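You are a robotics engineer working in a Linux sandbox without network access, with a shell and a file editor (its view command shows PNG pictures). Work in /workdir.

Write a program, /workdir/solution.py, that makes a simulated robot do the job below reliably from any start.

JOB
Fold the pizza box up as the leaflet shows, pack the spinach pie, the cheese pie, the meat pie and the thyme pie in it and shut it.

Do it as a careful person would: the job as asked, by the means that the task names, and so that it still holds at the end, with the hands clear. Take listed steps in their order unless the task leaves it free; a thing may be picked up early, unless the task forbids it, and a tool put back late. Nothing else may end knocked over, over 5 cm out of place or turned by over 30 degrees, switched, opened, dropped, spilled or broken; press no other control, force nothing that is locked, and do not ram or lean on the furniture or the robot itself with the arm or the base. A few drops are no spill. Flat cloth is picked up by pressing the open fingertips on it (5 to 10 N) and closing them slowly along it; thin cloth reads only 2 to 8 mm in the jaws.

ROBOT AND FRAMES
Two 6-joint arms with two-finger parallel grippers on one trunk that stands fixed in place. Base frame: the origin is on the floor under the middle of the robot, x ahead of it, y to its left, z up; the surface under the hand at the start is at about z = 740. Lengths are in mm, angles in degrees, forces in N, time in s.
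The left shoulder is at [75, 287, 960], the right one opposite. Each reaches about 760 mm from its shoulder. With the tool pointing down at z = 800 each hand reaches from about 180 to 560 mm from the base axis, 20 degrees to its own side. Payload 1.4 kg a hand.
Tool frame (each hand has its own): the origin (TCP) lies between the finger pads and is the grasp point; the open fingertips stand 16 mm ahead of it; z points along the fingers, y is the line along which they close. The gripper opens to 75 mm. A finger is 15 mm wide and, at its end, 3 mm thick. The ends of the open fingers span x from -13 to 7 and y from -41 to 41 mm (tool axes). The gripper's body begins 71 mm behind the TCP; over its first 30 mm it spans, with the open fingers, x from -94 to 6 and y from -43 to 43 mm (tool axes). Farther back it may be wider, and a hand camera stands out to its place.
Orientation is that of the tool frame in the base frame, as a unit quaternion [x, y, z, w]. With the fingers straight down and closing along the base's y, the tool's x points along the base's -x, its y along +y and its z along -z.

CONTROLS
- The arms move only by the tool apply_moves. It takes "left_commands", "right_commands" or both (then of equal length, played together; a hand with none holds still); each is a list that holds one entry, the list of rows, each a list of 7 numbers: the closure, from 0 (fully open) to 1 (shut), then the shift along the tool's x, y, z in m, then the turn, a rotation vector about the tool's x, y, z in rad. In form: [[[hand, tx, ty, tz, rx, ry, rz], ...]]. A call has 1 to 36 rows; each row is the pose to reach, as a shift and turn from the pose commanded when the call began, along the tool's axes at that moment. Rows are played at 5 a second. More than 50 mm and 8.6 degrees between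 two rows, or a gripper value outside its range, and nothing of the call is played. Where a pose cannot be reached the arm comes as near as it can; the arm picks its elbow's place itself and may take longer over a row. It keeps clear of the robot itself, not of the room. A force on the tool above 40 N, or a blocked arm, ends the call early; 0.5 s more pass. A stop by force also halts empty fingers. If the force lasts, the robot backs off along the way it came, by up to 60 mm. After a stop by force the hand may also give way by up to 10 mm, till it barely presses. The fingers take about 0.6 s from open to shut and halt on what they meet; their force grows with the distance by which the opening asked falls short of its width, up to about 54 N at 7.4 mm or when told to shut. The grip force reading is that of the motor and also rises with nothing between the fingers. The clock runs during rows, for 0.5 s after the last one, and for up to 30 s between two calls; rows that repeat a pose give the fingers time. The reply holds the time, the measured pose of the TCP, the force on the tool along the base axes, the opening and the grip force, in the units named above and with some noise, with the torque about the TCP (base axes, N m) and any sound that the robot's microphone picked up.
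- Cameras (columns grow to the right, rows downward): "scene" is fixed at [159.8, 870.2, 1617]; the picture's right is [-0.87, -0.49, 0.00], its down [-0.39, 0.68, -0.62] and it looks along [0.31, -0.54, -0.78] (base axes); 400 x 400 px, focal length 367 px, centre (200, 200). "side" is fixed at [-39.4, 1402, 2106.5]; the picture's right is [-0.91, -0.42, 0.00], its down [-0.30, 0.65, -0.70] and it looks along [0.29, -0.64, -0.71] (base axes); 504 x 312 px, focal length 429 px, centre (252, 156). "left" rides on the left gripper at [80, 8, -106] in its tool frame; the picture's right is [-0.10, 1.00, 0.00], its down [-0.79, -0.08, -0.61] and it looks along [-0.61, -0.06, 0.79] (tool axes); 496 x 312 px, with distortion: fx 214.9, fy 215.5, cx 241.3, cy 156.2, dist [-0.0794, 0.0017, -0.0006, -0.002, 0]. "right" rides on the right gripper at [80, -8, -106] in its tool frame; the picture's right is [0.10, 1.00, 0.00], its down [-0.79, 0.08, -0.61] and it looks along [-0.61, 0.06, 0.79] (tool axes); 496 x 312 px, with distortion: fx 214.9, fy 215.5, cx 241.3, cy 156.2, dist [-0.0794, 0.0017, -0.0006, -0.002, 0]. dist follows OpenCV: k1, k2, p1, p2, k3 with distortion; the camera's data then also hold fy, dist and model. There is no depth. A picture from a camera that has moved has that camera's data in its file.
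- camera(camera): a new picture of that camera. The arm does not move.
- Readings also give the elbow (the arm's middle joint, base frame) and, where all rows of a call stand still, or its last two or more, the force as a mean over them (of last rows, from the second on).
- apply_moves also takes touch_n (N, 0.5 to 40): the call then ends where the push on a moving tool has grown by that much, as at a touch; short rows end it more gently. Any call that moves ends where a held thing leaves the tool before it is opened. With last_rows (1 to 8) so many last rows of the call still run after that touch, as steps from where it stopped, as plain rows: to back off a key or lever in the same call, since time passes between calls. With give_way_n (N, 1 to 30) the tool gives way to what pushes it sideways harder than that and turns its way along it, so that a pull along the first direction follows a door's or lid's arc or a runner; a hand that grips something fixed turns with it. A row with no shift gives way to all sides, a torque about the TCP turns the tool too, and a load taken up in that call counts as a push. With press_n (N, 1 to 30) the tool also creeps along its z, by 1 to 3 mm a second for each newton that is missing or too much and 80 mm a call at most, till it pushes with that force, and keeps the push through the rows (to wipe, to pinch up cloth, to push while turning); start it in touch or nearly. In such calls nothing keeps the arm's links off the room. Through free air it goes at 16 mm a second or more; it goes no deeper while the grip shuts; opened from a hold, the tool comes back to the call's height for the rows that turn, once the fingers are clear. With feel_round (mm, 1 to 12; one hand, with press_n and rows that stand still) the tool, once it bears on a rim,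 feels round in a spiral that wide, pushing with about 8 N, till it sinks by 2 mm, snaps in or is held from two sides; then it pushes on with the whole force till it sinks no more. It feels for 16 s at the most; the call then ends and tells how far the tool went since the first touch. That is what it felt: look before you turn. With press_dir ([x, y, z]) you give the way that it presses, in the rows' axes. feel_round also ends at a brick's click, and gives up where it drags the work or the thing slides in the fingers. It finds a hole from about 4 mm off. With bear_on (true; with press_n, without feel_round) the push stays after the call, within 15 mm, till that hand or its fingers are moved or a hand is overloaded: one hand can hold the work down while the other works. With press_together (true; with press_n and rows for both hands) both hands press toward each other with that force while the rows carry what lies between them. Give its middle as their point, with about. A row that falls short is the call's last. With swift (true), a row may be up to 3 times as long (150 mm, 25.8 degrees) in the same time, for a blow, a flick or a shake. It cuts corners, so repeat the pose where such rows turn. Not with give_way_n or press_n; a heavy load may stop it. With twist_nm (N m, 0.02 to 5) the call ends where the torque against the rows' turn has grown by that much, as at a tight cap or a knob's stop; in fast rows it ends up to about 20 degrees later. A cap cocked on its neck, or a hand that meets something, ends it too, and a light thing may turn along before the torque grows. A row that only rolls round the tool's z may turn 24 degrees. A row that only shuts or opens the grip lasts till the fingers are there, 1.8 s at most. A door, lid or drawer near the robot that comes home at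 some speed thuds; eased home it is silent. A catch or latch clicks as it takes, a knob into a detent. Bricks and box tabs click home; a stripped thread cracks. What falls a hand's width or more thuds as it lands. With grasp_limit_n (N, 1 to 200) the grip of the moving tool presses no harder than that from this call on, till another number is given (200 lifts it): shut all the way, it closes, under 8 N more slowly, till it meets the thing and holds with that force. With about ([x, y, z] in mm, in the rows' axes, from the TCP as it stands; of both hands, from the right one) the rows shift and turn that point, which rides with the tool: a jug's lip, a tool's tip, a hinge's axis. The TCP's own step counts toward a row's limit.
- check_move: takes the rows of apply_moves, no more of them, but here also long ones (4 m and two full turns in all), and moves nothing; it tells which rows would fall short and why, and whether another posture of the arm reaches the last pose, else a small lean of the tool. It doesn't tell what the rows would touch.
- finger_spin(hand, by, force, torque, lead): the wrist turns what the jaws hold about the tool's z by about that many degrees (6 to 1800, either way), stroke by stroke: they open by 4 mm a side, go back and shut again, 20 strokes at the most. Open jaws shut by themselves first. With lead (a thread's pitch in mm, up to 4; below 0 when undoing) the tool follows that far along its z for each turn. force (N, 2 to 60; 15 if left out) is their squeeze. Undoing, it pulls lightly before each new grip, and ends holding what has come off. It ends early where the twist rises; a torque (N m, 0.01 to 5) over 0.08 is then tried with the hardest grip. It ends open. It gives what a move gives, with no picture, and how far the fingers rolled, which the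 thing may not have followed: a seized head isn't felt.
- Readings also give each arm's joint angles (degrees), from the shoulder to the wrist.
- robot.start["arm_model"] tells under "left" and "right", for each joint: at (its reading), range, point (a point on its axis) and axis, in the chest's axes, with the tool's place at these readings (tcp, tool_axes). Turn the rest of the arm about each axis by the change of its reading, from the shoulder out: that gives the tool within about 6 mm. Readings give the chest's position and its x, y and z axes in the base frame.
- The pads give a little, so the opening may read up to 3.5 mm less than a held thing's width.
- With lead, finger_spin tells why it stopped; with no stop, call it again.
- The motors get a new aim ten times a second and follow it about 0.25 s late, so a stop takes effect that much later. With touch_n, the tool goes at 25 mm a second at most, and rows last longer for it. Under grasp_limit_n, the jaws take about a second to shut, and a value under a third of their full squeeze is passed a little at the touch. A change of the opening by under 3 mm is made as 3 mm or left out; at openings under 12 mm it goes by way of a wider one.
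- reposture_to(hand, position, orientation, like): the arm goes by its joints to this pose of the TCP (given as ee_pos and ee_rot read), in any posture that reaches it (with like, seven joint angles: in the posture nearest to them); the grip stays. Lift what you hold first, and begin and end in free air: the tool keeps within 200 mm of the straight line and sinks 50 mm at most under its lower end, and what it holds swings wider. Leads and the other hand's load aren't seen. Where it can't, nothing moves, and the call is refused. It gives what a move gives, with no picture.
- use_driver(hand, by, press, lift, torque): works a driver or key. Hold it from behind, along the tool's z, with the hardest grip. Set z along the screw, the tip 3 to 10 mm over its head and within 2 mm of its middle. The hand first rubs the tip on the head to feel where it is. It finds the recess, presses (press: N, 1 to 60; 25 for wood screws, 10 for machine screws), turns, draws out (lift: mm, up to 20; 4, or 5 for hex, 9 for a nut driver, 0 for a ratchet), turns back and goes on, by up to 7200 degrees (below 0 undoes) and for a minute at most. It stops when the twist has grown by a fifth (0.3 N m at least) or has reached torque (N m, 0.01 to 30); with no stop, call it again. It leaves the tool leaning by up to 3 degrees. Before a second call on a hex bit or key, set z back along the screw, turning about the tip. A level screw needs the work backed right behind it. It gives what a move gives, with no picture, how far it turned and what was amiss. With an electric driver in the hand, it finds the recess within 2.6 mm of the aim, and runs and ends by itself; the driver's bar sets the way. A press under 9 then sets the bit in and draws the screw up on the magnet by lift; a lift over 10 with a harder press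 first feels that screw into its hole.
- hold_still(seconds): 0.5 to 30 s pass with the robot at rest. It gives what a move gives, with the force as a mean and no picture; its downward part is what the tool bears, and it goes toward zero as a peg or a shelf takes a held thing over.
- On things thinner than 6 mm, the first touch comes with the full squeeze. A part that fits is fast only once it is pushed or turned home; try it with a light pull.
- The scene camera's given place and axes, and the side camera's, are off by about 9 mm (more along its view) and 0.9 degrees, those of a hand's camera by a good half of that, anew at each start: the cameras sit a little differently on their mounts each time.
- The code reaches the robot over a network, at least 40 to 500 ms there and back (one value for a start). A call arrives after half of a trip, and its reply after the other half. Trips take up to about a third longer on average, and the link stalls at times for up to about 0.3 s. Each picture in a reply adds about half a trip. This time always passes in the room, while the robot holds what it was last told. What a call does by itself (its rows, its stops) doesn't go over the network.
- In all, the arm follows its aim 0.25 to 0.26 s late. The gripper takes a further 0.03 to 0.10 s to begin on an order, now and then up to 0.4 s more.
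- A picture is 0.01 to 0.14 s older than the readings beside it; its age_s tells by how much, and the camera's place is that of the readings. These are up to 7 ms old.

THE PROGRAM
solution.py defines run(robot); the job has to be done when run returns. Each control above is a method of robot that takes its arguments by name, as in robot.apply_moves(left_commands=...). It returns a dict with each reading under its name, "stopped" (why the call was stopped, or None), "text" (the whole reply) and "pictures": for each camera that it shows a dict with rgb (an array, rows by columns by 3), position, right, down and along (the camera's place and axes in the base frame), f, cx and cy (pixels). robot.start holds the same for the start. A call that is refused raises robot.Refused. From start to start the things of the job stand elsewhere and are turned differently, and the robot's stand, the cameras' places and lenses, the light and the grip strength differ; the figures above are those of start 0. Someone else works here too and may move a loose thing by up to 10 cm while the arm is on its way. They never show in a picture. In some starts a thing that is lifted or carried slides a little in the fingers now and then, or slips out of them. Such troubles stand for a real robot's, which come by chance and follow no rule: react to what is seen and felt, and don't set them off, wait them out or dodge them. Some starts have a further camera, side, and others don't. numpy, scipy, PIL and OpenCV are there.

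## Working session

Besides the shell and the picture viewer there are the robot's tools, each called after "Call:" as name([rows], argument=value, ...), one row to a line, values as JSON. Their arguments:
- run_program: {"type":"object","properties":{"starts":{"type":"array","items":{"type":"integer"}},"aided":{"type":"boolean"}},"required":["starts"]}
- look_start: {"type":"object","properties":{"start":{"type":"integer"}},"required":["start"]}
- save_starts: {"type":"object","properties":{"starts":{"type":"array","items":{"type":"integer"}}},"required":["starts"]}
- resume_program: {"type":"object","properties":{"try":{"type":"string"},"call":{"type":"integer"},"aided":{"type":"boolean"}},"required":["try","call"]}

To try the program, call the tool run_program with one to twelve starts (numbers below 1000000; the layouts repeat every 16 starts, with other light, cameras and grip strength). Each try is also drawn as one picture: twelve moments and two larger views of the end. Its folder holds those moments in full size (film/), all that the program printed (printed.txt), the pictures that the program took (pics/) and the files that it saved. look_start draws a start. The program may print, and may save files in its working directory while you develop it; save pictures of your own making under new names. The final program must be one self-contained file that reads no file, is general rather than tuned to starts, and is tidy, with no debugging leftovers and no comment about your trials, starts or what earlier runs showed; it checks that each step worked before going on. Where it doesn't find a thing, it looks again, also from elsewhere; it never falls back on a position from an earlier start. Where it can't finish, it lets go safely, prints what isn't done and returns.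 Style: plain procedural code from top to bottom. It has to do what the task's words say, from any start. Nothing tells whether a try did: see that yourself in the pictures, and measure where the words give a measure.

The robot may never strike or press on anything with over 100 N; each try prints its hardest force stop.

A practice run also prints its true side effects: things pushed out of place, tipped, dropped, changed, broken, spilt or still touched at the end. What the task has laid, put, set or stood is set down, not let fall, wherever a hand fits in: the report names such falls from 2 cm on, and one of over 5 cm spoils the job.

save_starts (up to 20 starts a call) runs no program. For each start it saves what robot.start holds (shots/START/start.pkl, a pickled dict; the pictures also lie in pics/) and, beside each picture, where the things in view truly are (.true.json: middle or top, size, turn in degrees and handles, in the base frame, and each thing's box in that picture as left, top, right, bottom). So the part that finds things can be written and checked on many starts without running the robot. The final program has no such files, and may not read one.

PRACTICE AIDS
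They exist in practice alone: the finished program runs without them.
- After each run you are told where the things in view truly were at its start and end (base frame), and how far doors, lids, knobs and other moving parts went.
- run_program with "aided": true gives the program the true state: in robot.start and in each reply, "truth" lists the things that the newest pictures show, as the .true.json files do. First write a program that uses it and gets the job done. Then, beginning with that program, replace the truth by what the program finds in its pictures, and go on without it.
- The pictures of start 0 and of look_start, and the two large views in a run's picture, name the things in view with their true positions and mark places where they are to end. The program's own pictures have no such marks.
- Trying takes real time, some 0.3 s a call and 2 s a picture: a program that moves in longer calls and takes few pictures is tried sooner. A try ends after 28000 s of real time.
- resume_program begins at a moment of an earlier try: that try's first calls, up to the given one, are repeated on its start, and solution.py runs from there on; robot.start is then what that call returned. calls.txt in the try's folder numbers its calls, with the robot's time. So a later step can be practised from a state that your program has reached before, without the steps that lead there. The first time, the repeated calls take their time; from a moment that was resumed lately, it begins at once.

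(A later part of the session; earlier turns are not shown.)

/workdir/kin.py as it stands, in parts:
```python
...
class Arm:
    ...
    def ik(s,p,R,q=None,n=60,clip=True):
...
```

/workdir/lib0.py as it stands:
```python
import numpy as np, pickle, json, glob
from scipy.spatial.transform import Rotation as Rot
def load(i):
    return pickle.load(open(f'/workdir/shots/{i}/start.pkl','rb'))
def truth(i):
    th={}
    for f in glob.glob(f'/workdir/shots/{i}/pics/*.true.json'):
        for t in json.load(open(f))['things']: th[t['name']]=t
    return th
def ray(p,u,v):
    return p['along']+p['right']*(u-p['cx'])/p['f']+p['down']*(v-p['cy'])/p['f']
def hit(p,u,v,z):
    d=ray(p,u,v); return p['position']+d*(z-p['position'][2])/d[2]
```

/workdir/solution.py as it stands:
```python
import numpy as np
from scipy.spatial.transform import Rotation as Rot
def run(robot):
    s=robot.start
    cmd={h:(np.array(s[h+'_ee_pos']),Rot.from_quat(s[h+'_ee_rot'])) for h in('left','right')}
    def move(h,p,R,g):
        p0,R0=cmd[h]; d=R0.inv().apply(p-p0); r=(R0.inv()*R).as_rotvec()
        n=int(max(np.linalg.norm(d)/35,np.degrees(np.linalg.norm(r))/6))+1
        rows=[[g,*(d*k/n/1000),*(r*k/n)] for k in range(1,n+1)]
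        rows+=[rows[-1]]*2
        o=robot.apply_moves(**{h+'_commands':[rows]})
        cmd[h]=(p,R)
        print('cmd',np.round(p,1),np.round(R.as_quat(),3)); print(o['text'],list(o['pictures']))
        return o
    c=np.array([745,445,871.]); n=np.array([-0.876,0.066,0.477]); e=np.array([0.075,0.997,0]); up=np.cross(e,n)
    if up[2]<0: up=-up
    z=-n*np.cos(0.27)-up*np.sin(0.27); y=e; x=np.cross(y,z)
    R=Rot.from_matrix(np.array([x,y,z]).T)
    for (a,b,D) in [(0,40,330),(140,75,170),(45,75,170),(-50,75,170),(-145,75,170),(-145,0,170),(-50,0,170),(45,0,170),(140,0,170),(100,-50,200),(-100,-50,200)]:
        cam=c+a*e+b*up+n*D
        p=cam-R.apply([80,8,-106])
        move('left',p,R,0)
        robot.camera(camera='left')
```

```bash
cd /workdir; ls runs/002_start0 runs/002_start0/*/; grep -v -E "^right|chest|torque|grip_force|elbow" runs/002_start0/printed.txt | head -70; cat runs/002_start0/calls.txt
```

```text
runs/002_start0:
calls.txt
film
film.png
pics
printed.txt
solution.py

runs/002_start0/film/:
00_0s.png
01_6s.png
02_6s.png
03_11s.png
04_11s.png
05_16s.png
06_16s.png
07_21s.png
08_21s.png
09_26s.png
10_26s.png
11_30s.png

runs/002_start0/pics/:
000_left.json
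000_left.png
000_right.json
000_right.png
000_scene.json
000_scene.png
000_side.json
000_side.png
002_left.json
002_left.png
005_left.json
005_left.png
007_left.json
007_left.png
010_left.json
010_left.png
012_left.json
012_left.png
015_left.json
015_left.png
017_left.json
017_left.png
020_left.json
020_left.png
022_left.json
022_left.png
025_left.json
025_left.png
027_left.json
027_left.png
cmd [ 605.8  447.5 1047.5] [ 0.035  0.92  -0.015  0.391]
time: 4.1
left_ee_pos: [605.8, 446.2, 1050.7]
left_ee_rot: [0.036, 0.918, -0.013, 0.394]
left_wrist_force: [-0.5, 0.2, -0.5]
left_mean force: [-3.04, -1.05, -1.72]
left_opening: 75.0
left_joint angles: [-18.5, 41.3, 0.0, 41.0, 53.6, 73.8, -16.5]
left joints allow a turn about the tool's z of: [100.0, -130.0]
cmd [ 773.1  575.2 1002. ] [ 0.035  0.92  -0.015  0.391]
time: 5.8
left_ee_pos: [621.7, 458.9, 1047.1]
left_ee_rot: [0.034, 0.918, -0.013, 0.394]
left_wrist_force: [-2.3, -1.0, -0.4]
left_opening: 75.0
left_joint angles: [-19.3, 53.6, 0.0, 19.1, 63.3, 73.3, -16.8]
left hand out of reach, approached as far as the arm can: row 1 (row 1: the arm can't take that pose from this posture; short by 10.0 mm and 0.0 degrees)
left joints allow a turn about the tool's z of: [100.0, 0.0]
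cmd [ 766.   480.5 1002. ] [ 0.035  0.92  -0.015  0.391]
time: 8.4
left_ee_pos: [615.6, 365.5, 1041.1]
left_ee_rot: [0.037, 0.92, -0.017, 0.389]
left_wrist_force: [1.4, 0.3, -0.5]
left_mean force: [2.41, -0.23, 0.81]
left_opening: 75.0
left_joint angles: [-8.9, 37.0, 0.0, 50.6, 47.4, 80.2, -9.4]
left joints allow a turn about the tool's z of: [110.0, -130.0]
cmd [ 758.9  385.8 1002. ] [ 0.035  0.92  -0.015  0.391]
time: 11.0
left_ee_pos: [608.7, 269.7, 1040.1]
left_ee_rot: [0.037, 0.921, -0.016, 0.388]
left_wrist_force: [0.7, 0.3, -0.3]
left_mean force: [2.36, -0.18, 0.79]
left_opening: 75.0
left_joint angles: [2.8, 32.8, 0.0, 57.8, 43.8, 88.6, -1.3]
left joints allow a turn about the tool's z of: [120.0, -120.0]
cmd [ 751.7  291.1 1002. ] [ 0.035  0.92  -0.015  0.391]
time: 13.5
left_ee_pos: [600.0, 177.1, 1045.0]
left_ee_rot: [0.037, 0.918, -0.017, 0.394]
left_wrist_force: [-1.9, 0.4, -0.1]
left_mean force: [-3.07, 0.73, -1.55]
left_opening: 75.0
left_joint angles: [14.4, 33.9, 0.0, 55.3, 44.8, 96.9, 6.8]
left joints allow a turn about the tool's z of: [120.0, -110.0]
cmd [716.1 293.8 936.1] [ 0.035  0.92  -0.015  0.391]
time: 16.1
left_ee_pos: [565.5, 179.5, 973.9]
left_ee_rot: [0.037, 0.92, -0.015, 0.389]
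left_wrist_force: [1.4, 0.0, 0.0]
left_mean force: [2.1, -0.74, 0.51]
left_opening: 75.0
left_joint angles: [15.2, 24.4, 0.0, 85.4, 24.9, 97.7, 7.5]
left joints allow a turn about the tool's z of: [130.0, -110.0]
cmd [723.2 388.5 936.1] [ 0.035  0.92  -0.015  0.391]
time: 18.7
left_ee_pos: [571.8, 272.7, 975.3]
left_ee_rot: [0.033, 0.921, -0.014, 0.389]
left_wrist_force: [1.1, -0.3, 0.7]
left_mean force: [0.94, -0.36, -0.07]
left_opening: 75.0
left_joint angles: [2.8, 22.4, 0.0, 88.2, 23.6, 89.1, -0.9]
left joints allow a turn about the tool's z of: [120.0, -120.0]
cmd [730.3 483.2 936.1] [ 0.035  0.92  -0.015  0.391]
time: 21.2
left_ee_pos: [578.1, 368.1, 978.6]
left_ee_rot: [0.033, 0.918, -0.014, 0.395]
left_wrist_force: [-0.8, 0.8, -0.8]
left_mean force: [-1.46, -0.39, -0.45]
left_opening: 75.0
1 4.1 s apply_moves
2 4.5 s camera
3 5.8 s apply_moves
4 6.3 s camera
5 8.4 s apply_moves
6 8.8 s camera
7 11.0 s apply_moves
8 11.4 s camera
9 13.5 s apply_moves
10 14.0 s camera
11 16.1 s apply_moves
12 16.5 s camera
13 18.7 s apply_moves
14 19.1 s camera
15 21.2 s apply_moves
16 21.6 s camera
17 23.8 s apply_moves
18 24.2 s camera
19 26.4 s apply_moves
20 26.8 s camera
21 29.5 s apply_moves
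22 29.9 s camera
```

View /workdir/runs/002_start0/film.png

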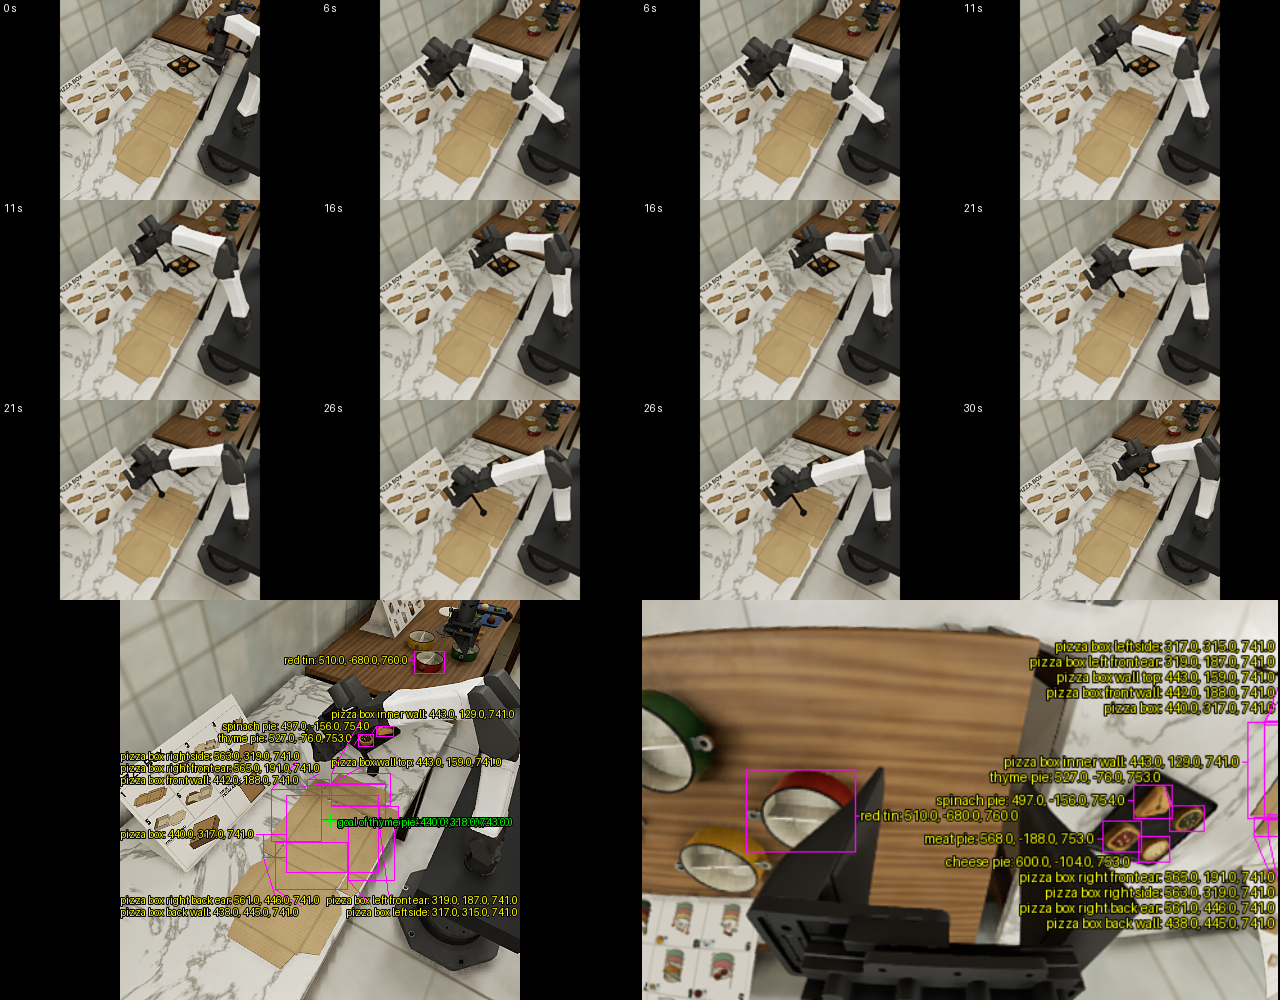

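```bash
cd /workdir; python3 -c "
import numpy as np,cv2,glob
fs=sorted(glob.glob('runs/002_start0/pics/0*_left.png'))[1:]
ims=[cv2.imread(f) for f in fs]+[np.zeros((312,496,3),np.uint8)]
cv2.imwrite('v/a.png',np.vstack([np.hstack(ims[r*3:r*3+3]) for r in range(4)]))
"
```

```text
(no output)
```

View /workdir/v/a.png

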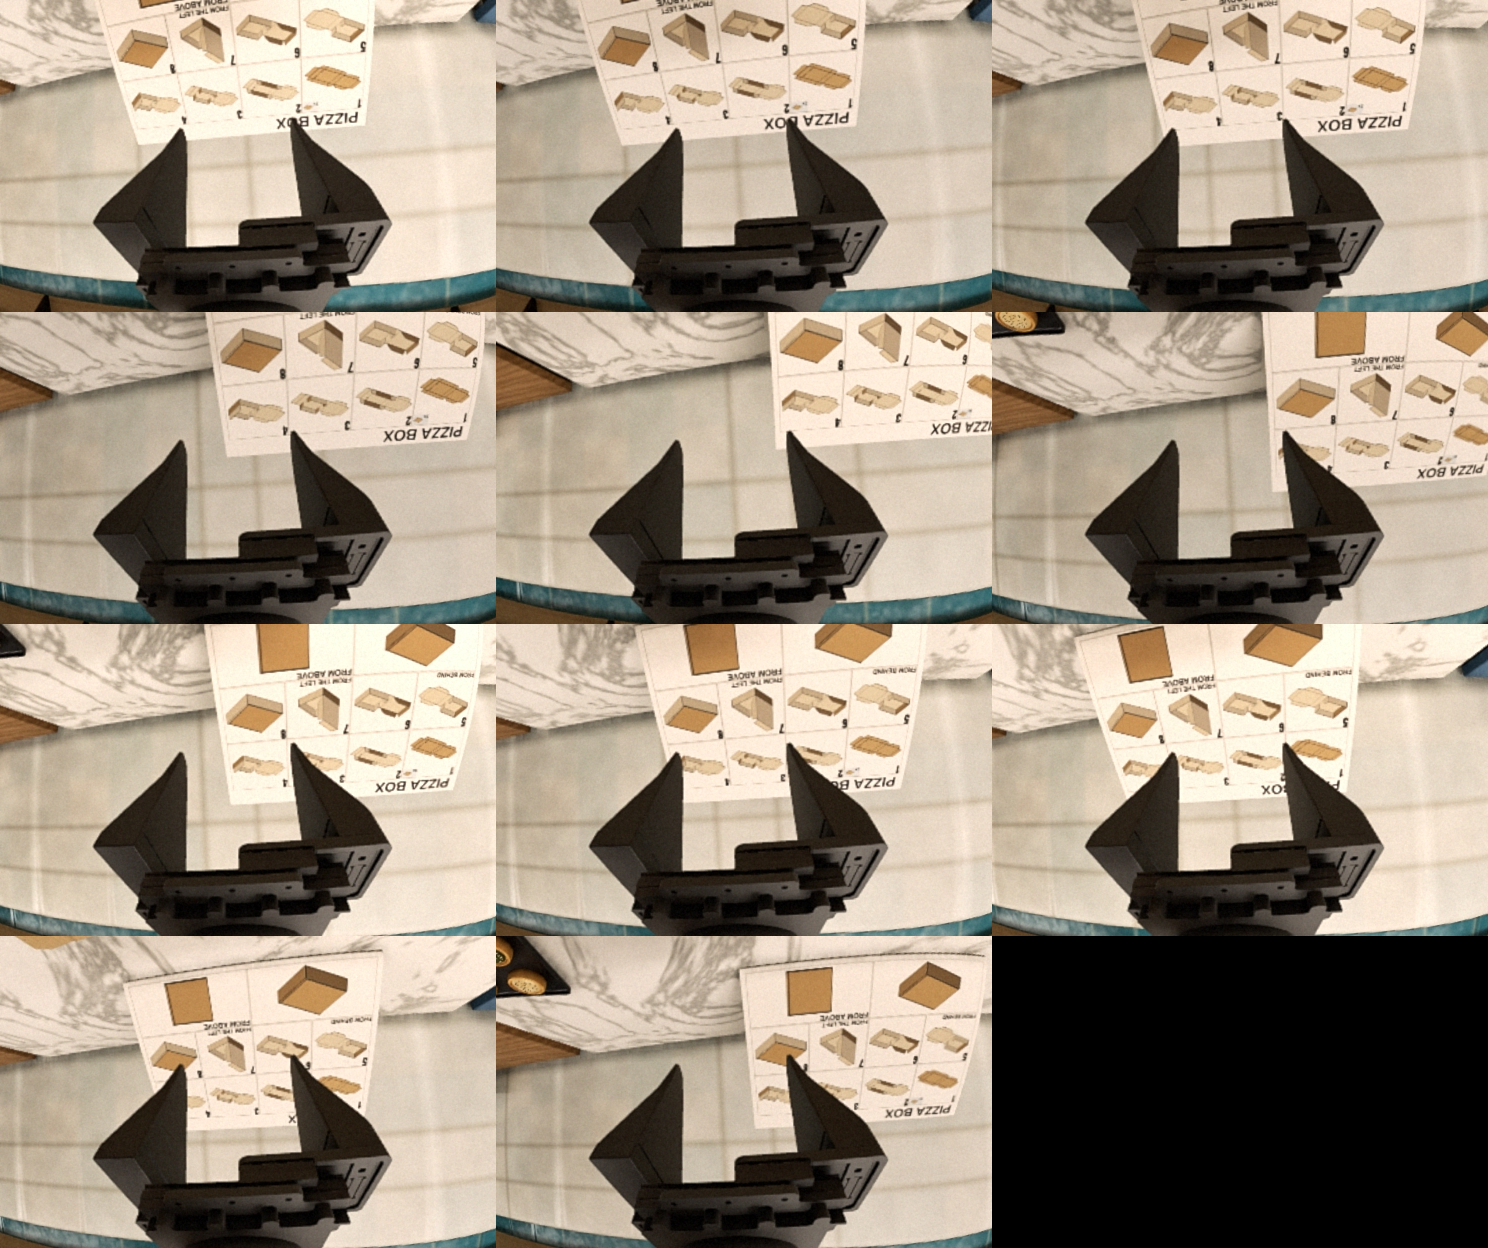

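```bash
cd /workdir; python3 -c "
from lib0 import *
from kin import *
s=load(9);p=s['pictures']['scene']
a=hit(p,146,202,740);b=hit(p,74,299,740);print(a,b,np.linalg.norm(a-b))
d=ray(p,82,103)
e=(b-a)/np.linalg.norm(b-a)
t=(a-p['position'])@e/(d@e);top=p['position']+t*d;print(top)
up=(top-a)/np.linalg.norm(top-a);n=np.cross(up,e); c=(a+b)/2+(top-a)/2
print(c,e,up,n)
A=Arm('left')
z=-n*np.cos(0.35)-up*np.sin(0.35); y=e; x=np.cross(y,z)
R=np.array([x,y,z]).T
for (aa,bb,D) in [(140,75,155),(45,75,155),(-50,75,155),(-145,75,155),(-145,0,155),(-50,0,155),(45,0,155),(140,0,155)]:
    cam=c+aa*e+bb*up+n*D
    pp=cam-R@[80,8,-106]
    print(np.round(pp),(pp+16*z-c)@n,A.ik(pp,R))
"
```

```text
[559.70380124 123.66422848 740.        ] [679.70175752 452.20079391 740.        ] 349.7653275255865
[ 697.40683413   73.36820587 1043.49365051]
[688.55429583 262.78449989 891.74682525] [0.34308134 0.9393057  0.        ] [ 0.4085582  -0.14922585  0.90045091] [-0.84579867  0.3089279   0.43495766]
[ 757.  378. 1006.] 12.964704436183773 (array([ -9.84667638,  60.28683292,  24.91831181,  52.87148407,
        69.80721573, -21.93336911]), np.float64(92.71066412739566))
[ 724.  289. 1006.] 12.96470443618383 (array([ -1.768641  ,  58.612461  ,  24.91831181,  53.36858381,
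        75.04417065, -15.81927454]), np.float64(55.619717665931404))
[ 691.  200. 1006.] 12.964704436183712 (array([ 7.33802836, 65.83668301,  7.5174588 , 62.6000896 , 81.19622789,
       -9.12657873]), np.float64(32.39104577126859))
[ 659.  111. 1006.] 12.964704436183784 (array([17.14600912, 67.91789935,  2.        , 65.59234761, 87.97655948,
       -2.07753873]), np.float64(18.899847363296807))
[628. 122. 939.] 12.964704436183723 (array([16.95974775, 45.24938926, 59.39964234, 31.22903528, 87.84425319,
       -2.22094723]), np.float64(0.0023622341822580138))
[661. 211. 939.] 12.964704436183764 (array([ 6.55112843, 49.99977673, 50.82685752, 35.80963846, 80.63728505,
       -9.77392642]), np.float64(0.03298831135092348))
[693. 300. 939.] 12.964704436183885 (array([ -3.02718288,  71.72857855,   8.72048948,  57.56826513,
        74.16174115, -16.9573312 ]), np.float64(2.869055671335691))
[726. 390. 939.] 12.964704436183824 (array([-11.41003787,  76.5463511 ,   2.        ,  60.89827554,
        68.75024719, -23.44939413]), np.float64(45.623776050301224))
```

```bash
cd /workdir; python3 -c "
from lib0 import *
import cv2
from PIL import Image
s=load(9)
Image.fromarray(cv2.resize(s['pictures']['scene']['rgb'][80:320,0:200],None,fx=4,fy=4,interpolation=cv2.INTER_CUBIC)).save('v/a.png')
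"
```

```text
(no output)
```

View /workdir/v/a.png

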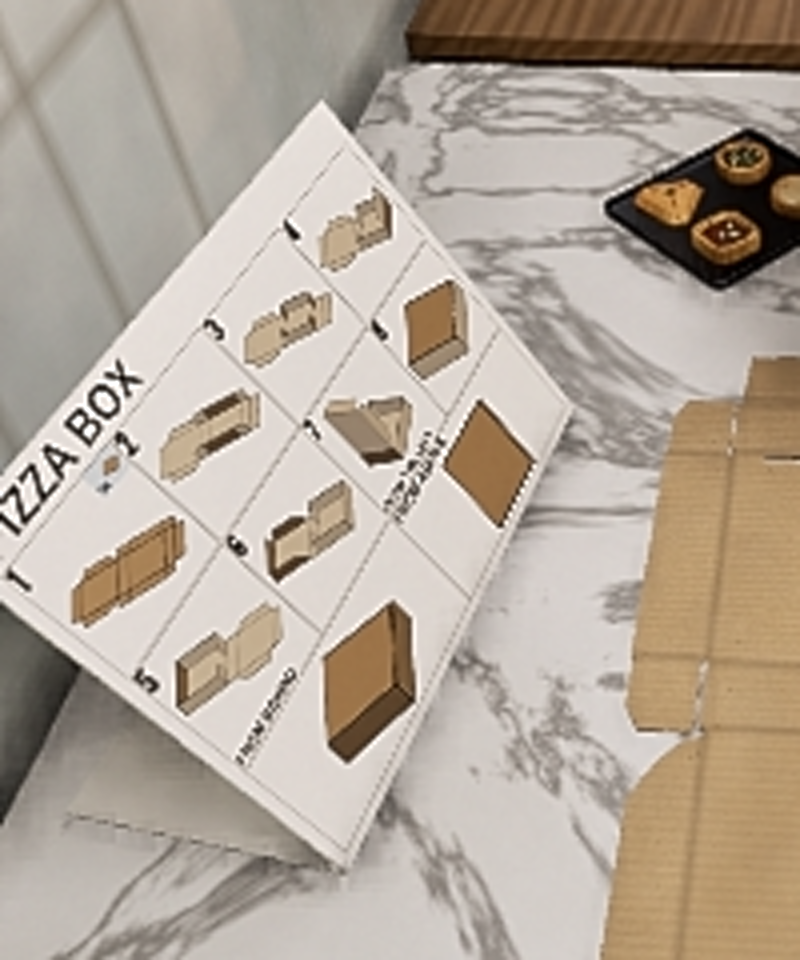

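```bash
cd /workdir; cat > t.py <<'EOF'
from lib0 import *
from kin import *
s=load(9);p=s['pictures']['scene']
a=hit(p,573/4,80+410/4,740);b=hit(p,342/4,80+875/4,740);print(a,b,np.linalg.norm(a-b))
d=ray(p,322/4,80+100/4)
e=(b-a)/np.linalg.norm(b-a)
t=(a-p['position'])@e/(d@e);top=p['position']+t*d;print(top)
up=(top-a)/np.linalg.norm(top-a);n=np.cross(up,e); c=(a+b)/2+(top-a)/2
print(c,e,up,n)
A=Arm('left')
z=-n*np.cos(0.1)-up*np.sin(0.1); y=e; x=np.cross(y,z)
R=np.array([x,y,z]).T
for (aa,bb,D) in [(120,30,155),(45,30,155),(-50,30,155),(-145,30,155),(-145,-50,155),(-50,-50,155),(45,-50,155),(120,-50,155)]:
    cam=c+aa*e+bb*up+n*D
    pp=cam-R@[80,8,-106]
    print(np.round(pp),(pp+16*z-c)@n,A.ik(pp,R))
EOF
python3 t.py
```

```text
[582.7315554   39.73850281 740.        ] [652.16595725 449.79244    740.        ] 415.89105251805347
[ 729.40874891   14.90166484 1000.39858467]
[690.78735308 232.34705242 870.19929233] [0.16695334 0.9859648  0.        ] [ 0.48909114 -0.08281777  0.86829205] [-0.85610539  0.14496426  0.49605335]
[722. 341. 977.] 25.62281850433448 (array([-6.07485943, 64.2153398 , 21.46629798, 40.81666137, 77.28766713,
       -9.24748574]), np.float64(0.020049108691708395))
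[710. 267. 977.] 25.622818504334646 (array([ 1.58598426, 53.28880782, 42.60638012, 29.83962852, 83.47919291,
       -4.66995225]), np.float64(0.005535323608724746))
[694. 173. 977.] 25.622818504334607 (array([11.68040134, 51.10743675, 46.66750168, 27.70879262, 91.69307178,
        1.20808285]), np.float64(0.03171119105694843))
[678.  79. 977.] 25.622818504334564 (array([21.648886  , 56.79080386, 35.98122491, 33.29755389, 99.78706905,
        7.06061104]), np.float64(0.034392272258981116))
[639.  86. 907.] 25.622818504334642 (array([ 22.57996065,  44.75662579,  73.73350945,   7.67981567,
       100.539456  ,   7.61843821]), np.float64(0.038483817402926945))
[655. 180. 907.] 25.622818504334674 (array([11.84603876, 41.72660315, 79.18930026,  4.57399598, 91.82795147,
        1.30436224]), np.float64(0.0003631346619723401))
[671. 273. 907.] 25.62281850433471 (array([ 0.95455421, 42.98724999, 76.92977322,  5.86245455, 82.9667629 ,
       -5.04160991]), np.float64(0.001213042349582831))
[683. 347. 907.] 25.62281850433455 (array([-7.25908561, 47.14883321, 69.36859255, 10.14964546, 76.33652439,
       -9.97299537]), np.float64(0.00586836109938551))
```

```bash
cd /workdir; python3 - <<'EOF'
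s=open('solution.py').read()
i=s.index("    c=np.array([745")
s=s[:i]+'''    c=np.array([690.8,232.3,870.2]); n=np.array([-0.856,0.145,0.496]); e=np.array([0.167,0.986,0]); up=np.array([0.489,-0.083,0.868])
    z=-n*np.cos(0.1)-up*np.sin(0.1); y=e; x=np.cross(y,z)
    R=Rot.from_matrix(np.array([x,y,z]).T)
    for (a,b,D) in [(45,30,250),(115,30,160),(45,30,160),(-50,30,160),(-140,30,160),(-145,-50,160),(-50,-50,160),(45,-50,160),(140,-50,160)]:
        cam=c+a*e+b*up+n*D
        p=cam-R.apply([80,8,-106])
        move('left',p,R,0)
        robot.camera(camera='left')
'''
s=s.replace("print('cmd',np.round(p,1),np.round(R.as_quat(),3)); print(o['text'],list(o['pictures']))","print('cmd',np.round(p,1),o[h+'_ee_pos'],o['stopped'],list(o))")
s=s.replace("robot.camera(camera='left')","o=robot.camera(camera='left')")+"    print(o['text'],list(o))\n"
open('solution.py','w').write(s)
EOF
```

```text
(no output)
```

Call:
run_program(starts=[9], aided=true)

```text
start 9: the program ran to its end; ended at 19 s after 18 calls; force stops 0; side effects: none; picture: runs/003_start9/film.png
truly, at the start (base frame, mm): pizza box middle [359.0, 180.0, 741.0], turned 1.0 degrees; spinach pie middle [542.0, -238.0, 754.0], turned 141.0 degrees; pizza box inside top [359.0, 182.0, 743.0], turned 1.0 degrees; cheese pie middle [427.0, -247.0, 753.0], turned -47.0 degrees; meat pie middle [489.0, -181.0, 753.0], turned 132.0 degrees; thyme pie middle [484.0, -300.0, 753.0], turned 145.0 degrees; pizza box left front ear middle [237.0, 51.0, 741.0], turned to -0.0 degrees (shut 90.0, open 0.0); pizza box front wall middle [360.0, 52.0, 741.0], turned to -0.0 degrees (shut 90.0, open 0.0); pizza box wall top middle [361.0, 22.0, 741.0], turned to -0.0 degrees (shut 90.0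, open 0.0); pizza box inner wall middle [361.0, -7.0, 741.0], turned to 0.0 degrees (shut 90.0, open 0.0); pizza box left side middle [236.0, 179.0, 741.0], turned to 0.0 degrees (shut 90.0, open 0.0); pizza box right front ear middle [483.0, 54.0, 741.0], turned to -0.0 degrees (shut 90.0, open 0.0); red tin middle [410.0, -830.0, 760.0], turned -96.0 degrees; pizza box left back ear middle [235.0, 307.0, 741.0], turned to 0.0 degrees (shut 90.0, open 0.0); pizza box right side middle [482.0, 181.0, 741.0], turned to 0.0 degrees (shut 90.0, open 0.0); pizza box back wall middle [358.0, 308.0, 741.0], turned to -0.0 degrees (shut 90.0, open 0.0)
truly, at the end (base frame, mm): pizza box middle [359.0, 180.0, 741.0], turned 1.0 degrees; spinach pie middle [542.0, -238.0, 754.0], turned 141.0 degrees; pizza box inside top [359.0, 182.0, 743.0], turned 1.0 degrees; cheese pie middle [427.0, -247.0, 753.0], turned -47.0 degrees; meat pie middle [489.0, -181.0, 753.0], turned 132.0 degrees; thyme pie middle [484.0, -300.0, 753.0], turned 145.0 degrees; box leaflet middle [717.0, 231.0, 873.0], turned -99.0 degrees; pizza box right back ear middle [481.0, 309.0, 741.0], turned to 0.0 degrees (shut 90.0, open 0.0); pizza box right lid wing middle [470.0, 436.0, 741.0], turned to 0.0 degrees (shut 90.0, open 0.0); pizza box right side middle [482.0, 181.0, 741.0], turned to 0.0 degrees (shut 90.0, open 0.0); red tin middle [410.0, -830.0, 760.0], turned -96.0 degrees; pizza box back wall middle [358.0, 308.0, 741.0], turned to -0.0 degrees (shut 90.0, open 0.0); pizza box lid middle [357.0, 431.0, 741.0], turned to 0.0 degrees (shut 90.0, open 0.0); pizza box lid flap middle [356.0, 550.0, 741.0], turned to 0.0 degrees (shut 90.0, open 0.0); pizza box right front ear middle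 [483.0, 54.0, 741.0], turned to -0.0 degrees (shut 90.0, open 0.0); small baking tin middle [486.0, -241.0, 746.0], turned 137.0 degrees
truly, parts that move: pizza box left front ear turns from 90 (shut) to 0 (open) degrees: -0 at the start, -0 to -0 on the way, -0 at the end; pizza box front wall turns from 90 (shut) to 0 (open) degrees: -0 at the start, -0 to -0 on the way, -0 at the end; pizza box wall top turns from 90 (shut) to 0 (open) degrees: -0 at the start, -0 to -0 on the way, -0 at the end; pizza box inner wall turns from 90 (shut) to 0 (open) degrees: 0 at the start, 0 to 0 on the way, 0 at the end; pizza box left side turns from 90 (shut) to 0 (open) degrees: 0 at the start, 0 to 0 on the way, 0 at the end; pizza box right front ear turns from 90 (shut) to 0 (open) degrees: -0 at the start, -0 to -0 on the way, -0 at the end; pizza box left back ear turns from 90 (shut) to 0 (open) degrees: 0 at the start, 0 to 0 on the way, 0 at the end; pizza box right side turns from 90 (shut) to 0 (open) degrees: 0 at the start, 0 to 0 on the way, 0 at the end
left_wrist_force', 'left_mean force', 'left_wrist_torque', 'left_opening', 'left_grip_force', 'left_joint angles', 'left_elbow', 'right_ee_pos', 'right_ee_rot', 'right_wrist_force', 'right_mean force', 'right_wrist_torque', 'right_opening', 'right_grip_force', 'right_joint angles', 'right_elbow', "left joints allow a turn about the tool's z of", 'chest position', 'chest axes', 'truth', 'pictures']
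cmd [634.7  86.6 909.8] [629.6, 89.4, 896.2] None ['stopped', 'text', 'time', 'left_ee_pos', 'left_ee_rot', 'left_wrist_force', 'left_mean force', 'left_wrist_torque', 'left_opening', 'left_grip_force', 'left_joint angles', 'left_elbow', 'right_ee_pos', 'right_ee_rot', 'right_wrist_force', 'right_mean force', 'right_wrist_torque', 'right_opening', 'right_grip_force', 'right_joint angles', 'right_elbow', "left joints allow a turn about the tool's z of", 'chest position', 'chest axes', 'truth', 'pictures']
cmd [650.6 180.3 909.8] [649.4, 181.8, 904.7] None ['stopped', 'text', 'time', 'left_ee_pos', 'left_ee_rot', 'left_wrist_force', 'left_mean force', 'left_wrist_torque', 'left_opening', 'left_grip_force', 'left_joint angles', 'left_elbow', 'right_ee_pos', 'right_ee_rot', 'right_wrist_force', 'right_mean force', 'right_wrist_torque', 'right_opening', 'right_grip_force', 'right_joint angles', 'right_elbow', "left joints allow a turn about the tool's z of", 'chest position', 'chest axes', 'truth', 'pictures']
cmd [666.5 274.  909.8] [667.4, 273.6, 911.9] None ['stopped', 'text', 'time', 'left_ee_pos', 'left_ee_rot', 'left_wrist_force', 'left_mean force', 'left_wrist_torque', 'left_opening', 'left_grip_force', 'left_joint angles', 'left_elbow', 'right_ee_pos', 'right_ee_rot', 'right_wrist_force', 'right_mean force', 'right_wrist_torque', 'right_opening', 'right_grip_force', 'right_joint angles', 'right_elbow', "left joints allow a turn about the tool's z of", 'chest position', 'chest axes', 'truth', 'pictures']
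cmd [682.3 367.6 909.8] [682.1, 368.1, 909.5] None ['stopped', 'text', 'time', 'left_ee_pos', 'left_ee_rot', 'left_wrist_force', 'left_mean force', 'left_wrist_torque', 'left_opening', 'left_grip_force', 'left_joint angles', 'left_elbow', 'right_ee_pos', 'right_ee_rot', 'right_wrist_force', 'right_mean force', 'right_wrist_torque', 'right_opening', 'right_grip_force', 'right_joint angles', 'right_elbow', "left joints allow a turn about the tool's z of", 'chest position', 'chest axes', 'truth', 'pictures']
taken ['stopped', 'text', 'taken', 'truth', 'pictures']
```

```bash
cd /workdir; python3 -c "
import numpy as np,cv2,glob
fs=sorted(glob.glob('runs/003_start9/pics/0*_left.png'))[1:]
print(fs)
ims=[cv2.resize(cv2.imread(f)[0:140,110:380][::-1,::-1],None,fx=3,fy=3,interpolation=cv2.INTER_CUBIC) for f in fs[1:]]
cv2.imwrite('v/a.png',np.vstack([np.hstack(ims[r*2:r*2+2]) for r in range(4)]))
"
```

```text
['runs/003_start9/pics/002_left.png', 'runs/003_start9/pics/005_left.png', 'runs/003_start9/pics/007_left.png', 'runs/003_start9/pics/009_left.png', 'runs/003_start9/pics/012_left.png', 'runs/003_start9/pics/014_left.png', 'runs/003_start9/pics/016_left.png', 'runs/003_start9/pics/019_left.png', 'runs/003_start9/pics/021_left.png']
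```

View /workdir/v/a.png

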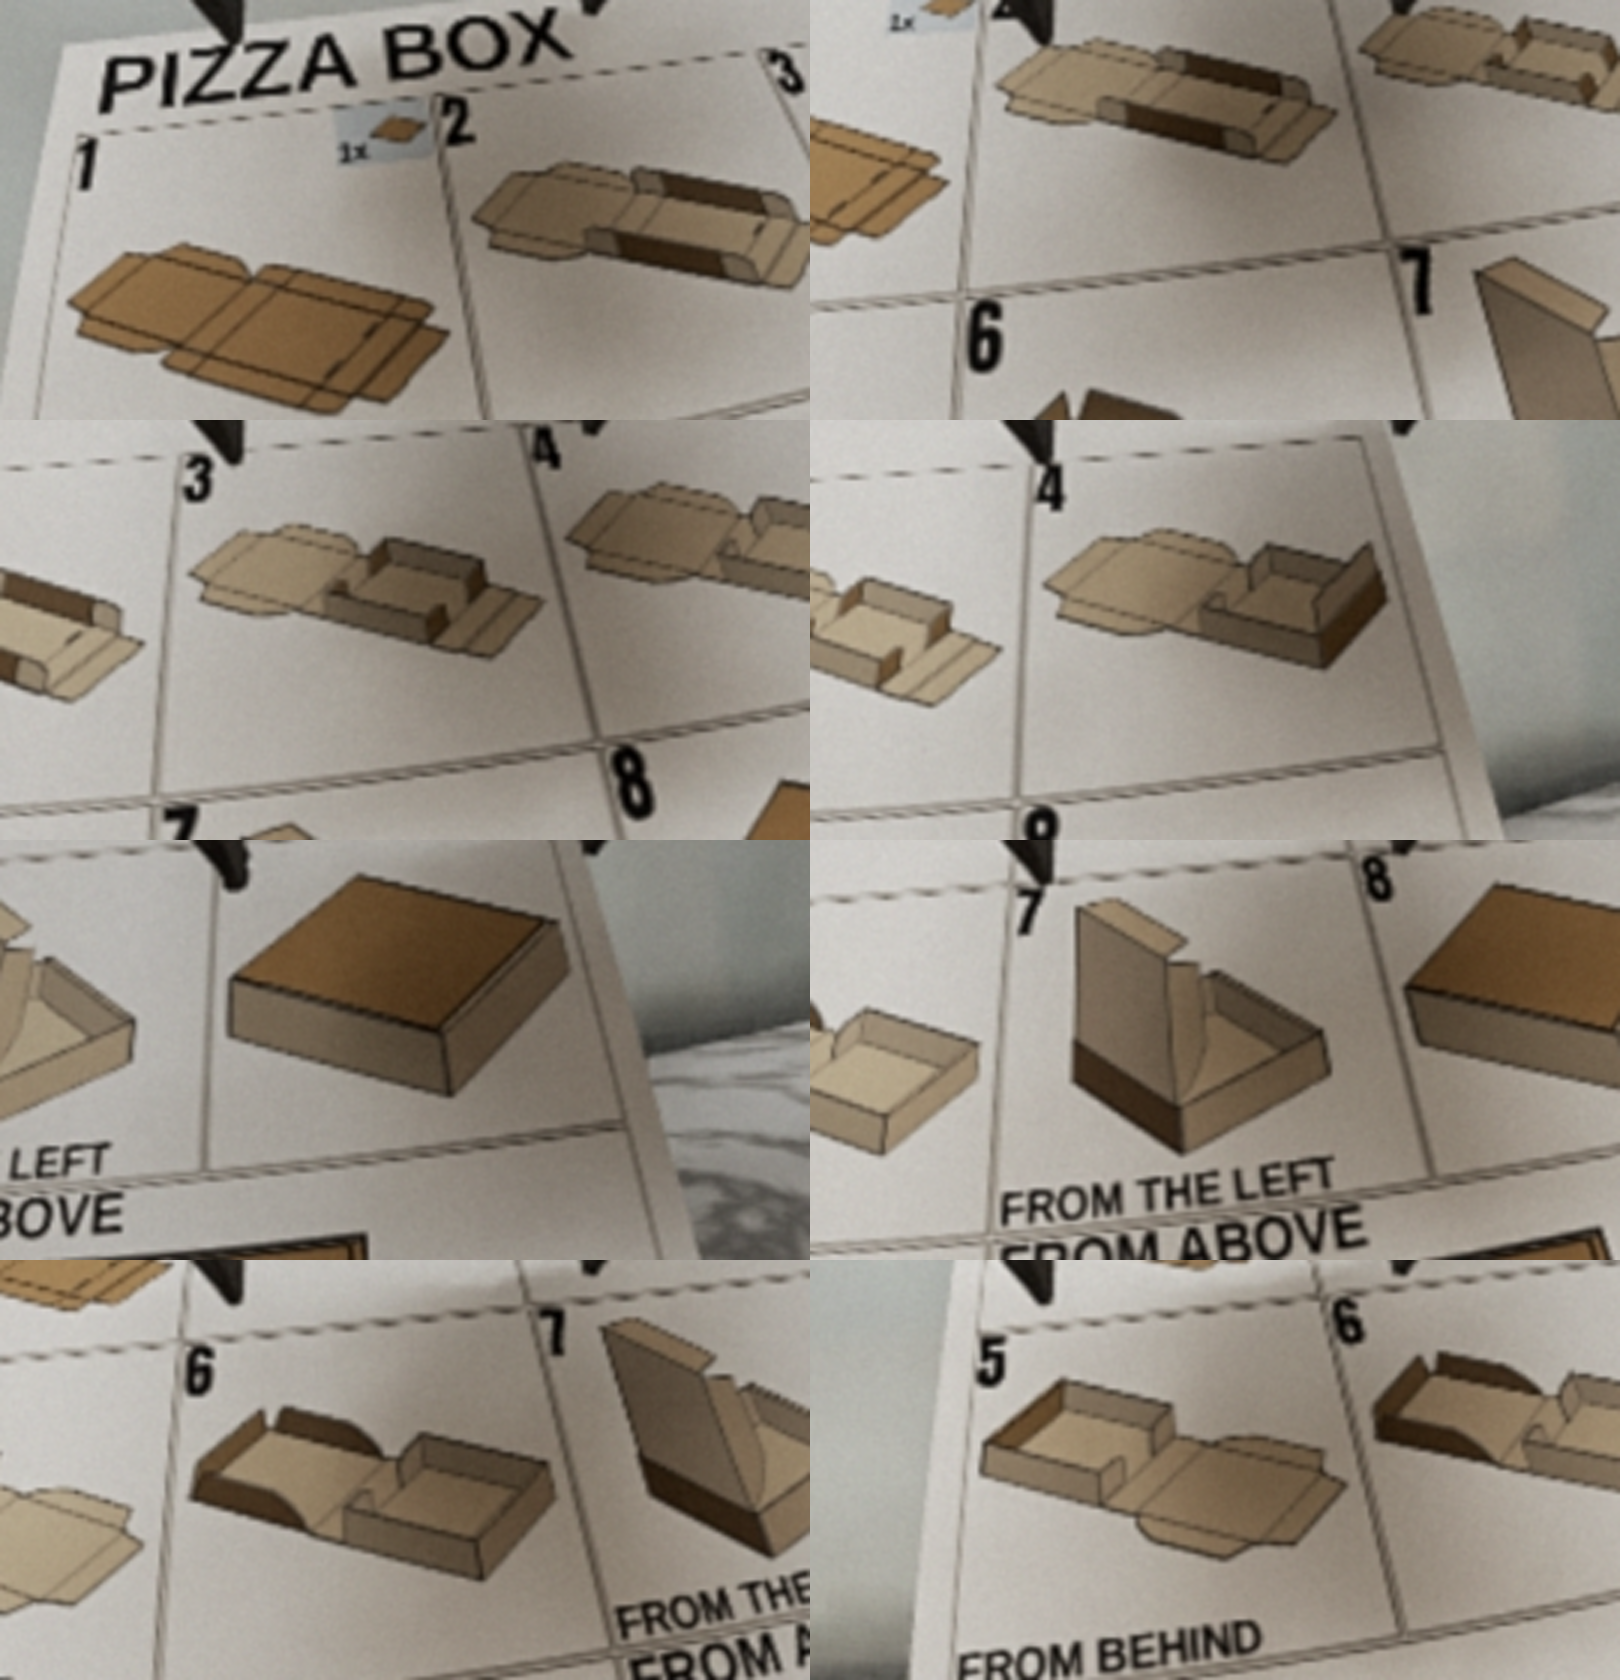

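```bash
cd /workdir; cat > t.py <<'EOF'
from lib0 import *
acc={}
for i in range(16):
    th=truth(i); b=th['pizza box']
    # refine yaw from pivots
    l=np.array(th['pizza box left side']['pivot'][:2]); 
    yaw=np.radians(b['yaw'])
    a=np.array(th['pizza box inner wall']['centre'][:2])-b['centre'][:2]
    yaw=np.arctan2(a[0],-a[1])
    R=np.array([[np.cos(yaw),np.sin(yaw)],[-np.sin(yaw),np.cos(yaw)]])
    for n,t in th.items():
        if 'pivot' in t:
            acc.setdefault(n,[]).append(np.r_[R@(np.array(t['centre'][:2])-b['centre'][:2]),R@(np.array(t['pivot'][:2])-b['centre'][:2]),R@(np.array(t.get('handles',[[0,0]])[0][:2])-b['centre'][:2]) if 'handles' in t else [0,0]])
for n,v in acc.items(): print(n,len(v),np.round(np.mean(v,0),1))
EOF
python3 t.py; cat runs/003_start9/pics/021_left.json; ls runs/003_start9/pics/ | head -30
```

```text
pizza box left front ear 16 [-122.9 -127.6 -123.7  -98.3 -112.5 -150.2]
pizza box inner wall 16 [ 0.000e+00 -1.876e+02  1.000e-01 -1.615e+02  1.000e-01 -2.058e+02]
pizza box wall top 16 [ 1.000e-01 -1.583e+02  2.000e-01 -1.547e+02  0.000e+00  0.000e+00]
pizza box front wall 16 [-0.000e+00 -1.284e+02  1.000e-01 -1.017e+02  0.000e+00  0.000e+00]
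pizza box left side 16 [-1.231e+02  0.000e+00 -9.650e+01 -1.000e-01  0.000e+00  0.000e+00]
pizza box right front ear 13 [ 123.1 -127.6  123.8  -98.3  118.8 -150.2]
pizza box left back ear 16 [-122.9  127.5 -123.6   98.2 -112.5  150.2]
pizza box back wall 15 [1.000e-01 1.281e+02 1.000e-01 1.016e+02 0.000e+00 0.000e+00]
pizza box left lid wing 5 [-112.9  254.7  -91.9  251.4 -128.8  267.1]
pizza box right side 13 [123.2  -0.   96.6   0.    0.    0. ]
pizza box lid 2 [  0.9 251.5   0.9 154.4   0.    0. ]
pizza box right back ear 2 [123.2 127.4 123.5  97.8 118.6 149.6]
{"position": [552.7, 395.8, 906.6], "right": [0.2129, 0.9737, 0.0804], "down": [-0.057, -0.0699, 0.9959], "along": [0.9754, -0.2167, 0.0406], "f": 214.9, "cx": 241.3, "cy": 156.2, "fy": 215.5, "dist": [-0.0794, 0.0017, -0.0006, -0.002, 0], "model": "radial", "age_s": 0.046}000_left.json
000_left.png
000_right.json
000_right.png
000_scene.json
000_scene.png
000_side.json
000_side.png
002_left.json
002_left.png
005_left.json
005_left.png
007_left.json
007_left.png
009_left.json
009_left.png
012_left.json
012_left.png
014_left.json
014_left.png
016_left.json
016_left.png
019_left.json
019_left.png
021_left.json
021_left.png
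```

```bash
cd /workdir; cat > h0.py <<'EOF'
import numpy as np, pickle
from scipy.spatial.transform import Rotation as Rot
np.set_printoptions(precision=1,suppress=True,linewidth=200)
class H:
    def __init__(s,robot):
        s.r=robot; st=robot.start; s.o=st
        s.cmd={h:(np.array(st[h+'_ee_pos']),Rot.from_quat(st[h+'_ee_rot'])) for h in('left','right')}
        s.g={h:1-st[h+'_opening']/75 for h in('left','right')}
        s.log=[]; s.th={}
        s.upd(st)
    def upd(s,o):
        for t in o.get('truth',[]) or []: s.th[t['name']]=t
    def path(s,h,way,hold=1,v=35,w=6,quiet=False,**kw):
        p0,R0=s.cmd[h]; rows=[]; pp,RR,gg=p0,R0,s.g[h]
        for (p,R,g) in way:
            p=np.array(p,float); g=gg if g is None else g; R=RR if R is None else R
            r=(RR.inv()*R).as_rotvec()
            n=int(max(np.linalg.norm(p-pp)/v,np.degrees(np.linalg.norm(r))/w))+1
            for k in range(1,n+1):
                rows.append((pp+(p-pp)*k/n,RR*Rot.from_rotvec(r*k/n),gg+(g-gg)*k/n))
            pp,RR,gg=p,R,g
        rows+=[rows[-1]]*hold
        for i in range(0,len(rows),36):
            p0,R0=s.cmd[h]; ch=rows[i:i+36]
            o=s.r.apply_moves(**{h+'_commands':[[[float(np.clip(g,0,1)),*(R0.inv().apply(p-p0)/1000),*(R0.inv()*R).as_rotvec()] for p,R,g in ch]]},**kw)
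            s.cmd[h]=ch[-1][:2]; s.g[h]=ch[-1][2]; s.o=o
            extra=[l for l in o['text'].split('\n') if l.split(':')[0] not in o]
            if o['stopped'] or any('short' in l for l in extra):
                print('STOP',o['stopped'],extra)
                s.cmd[h]=(np.array(o[h+'_ee_pos']),Rot.from_quat(o[h+'_ee_rot'])); break
            elif extra: print('NOTE',extra)
        if not quiet: s.show(h)
        return o
    def show(s,h):
        o=s.o;p,R=s.cmd[h]
        print(h[0],'t',o['time'],'cmd',p,'err',np.array(o[h+'_ee_pos'])-p,np.degrees((Rot.from_quat(o[h+'_ee_rot'])*R.inv()).as_rotvec()),'F',np.array(o.get(h+'_mean force',o[h+'_wrist_force'])),'op',o[h+'_opening'],o[h+'_grip_force'])
    def move(s,h,p,R=None,g=None,**kw): return s.path(h,[(p,R,g)],**kw)
    def cam(s,c):
        o=s.r.camera(camera=c); s.upd(o)
        s.log.append(dict(cam=c,pic=o['pictures'][c],read={k:v for k,v in s.o.items() if k not in('pictures','text')},truth=o.get('truth'),cmd={h:(s.cmd[h][0],s.cmd[h][1].as_quat()) for h in s.cmd}))
        return o
    def angles(s,o):
        return ' '.join(f"{t['name'][10:].replace(' ','_')}={t['now']:.0f}" for t in o['truth'] if 'now' in t)+' | '+' '.join(f"box {t['centre']} {t['yaw']} tilt {t['tilt']}" for t in o['truth'] if t['name']=='pizza box')
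    def save(s): pickle.dump(s.log,open('log.pkl','wb'))
DOWN=Rot.from_quat([0,1,0,0])
def Rz(a): return Rot.from_euler('z',a,degrees=True)
def Rx(a): return Rot.from_euler('x',a,degrees=True)
def Ry(a): return Rot.from_euler('y',a,degrees=True)
EOF
cat h0.py - > solution.py <<'EOF'
def run(robot):
    h=H(robot)
    b=np.array(h.th['pizza box']['centre'])
    # pictures of the blank from above
    for (x,y,z,tilt) in [(400,180,900,15),(380,60,840,15),(380,180,840,15),(380,300,840,15),(380,430,840,15),(380,520,840,15),(300,430,800,15),(450,430,800,15),(450,300,800,15),(300,300,800,15),(300,60,800,15),(450,60,800,15)]:
        h.move('left',[x,y,z],Ry(tilt)*DOWN,0,hold=2); h.cam('left')
    h.move('left',[359,180,790],DOWN,1,hold=3); h.cam('left')
    for z in list(range(770,735,-3))+list(range(737,775,3)):
        h.move('left',[359,180,z],hold=2)
    h.move('left',[400,50,900],Rz(0)*DOWN,0,hold=2)
    # right camera looks at the left hand
    h.move('right',[400,-200,930],Rx(60)*Rz(90)*DOWN,0,hold=2); h.cam('right')
    h.move('right',[400,-120,900],Rx(70)*Rz(90)*DOWN,0,hold=2); h.cam('right')
    for a in (-45,-90,45,90):
        h.move('left',[400,50,900],Rz(a)*DOWN,0,hold=2); h.cam('right')
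    h.move('left',[400,50,900],Rz(90)*DOWN,1,hold=2); h.cam('right')
    h.save()
EOF
python3 - <<'EOF'
from kin import *
exec(open('/workdir/h0.py').read())
A=Arm('right')
for p,R in [([400,-200,930],Rx(60)*Rz(90)*DOWN),([400,-120,900],Rx(70)*Rz(90)*DOWN)]: print(A.ik(np.array(p),R.as_matrix()),R.as_matrix())
A=Arm('left')
for (x,y,z,tilt) in [(400,180,900,15),(380,60,840,15),(380,520,840,15),(300,430,800,15),(450,60,800,15)]: print(A.ik(np.array([x,y,z]),(Ry(tilt)*DOWN).as_matrix()))
EOF
```

```text
(array([ -3.7,  20.1, 102.9,  63.4,  30.2, -97.4]), np.float64(0.006018343881929242)) [[-0.  -1.   0. ]
 [-0.5  0.   0.9]
 [-0.9  0.  -0.5]]
(array([  6.5,  19.9, 117.4,  25.5,  21. , -71.6]), np.float64(0.0007007150475210856)) [[-0.  -1.   0. ]
 [-0.3  0.   0.9]
 [-0.9  0.  -0.3]]
(array([15.7, 45.9, 63.1, 85.5, 86. , 15.2]), np.float64(0.006555407035120239))
(array([30.6, 56.3, 57.7, 78.9, 82.4, 29.8]), np.float64(0.02105228856359421))
(array([-28.5,  53.5,  63. ,  76.7,  97.1, -27.6]), np.float64(0.0004152452625425726))
(array([-21.8,  34.7, 107.3,  52. ,  95.5, -21.1]), np.float64(0.0003750619466126487))
(array([26.8, 77.3, 24.9, 84. , 83.3, 26.1]), np.float64(66.27098852566705))
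```

```bash
cd /workdir; sed -i 's/(450,430,800,15),(450,300,800,15)/(430,430,800,5),(440,300,800,5)/; s/(450,60,800,15)/(420,70,800,0)/' solution.py
```

```text
(no output)
```

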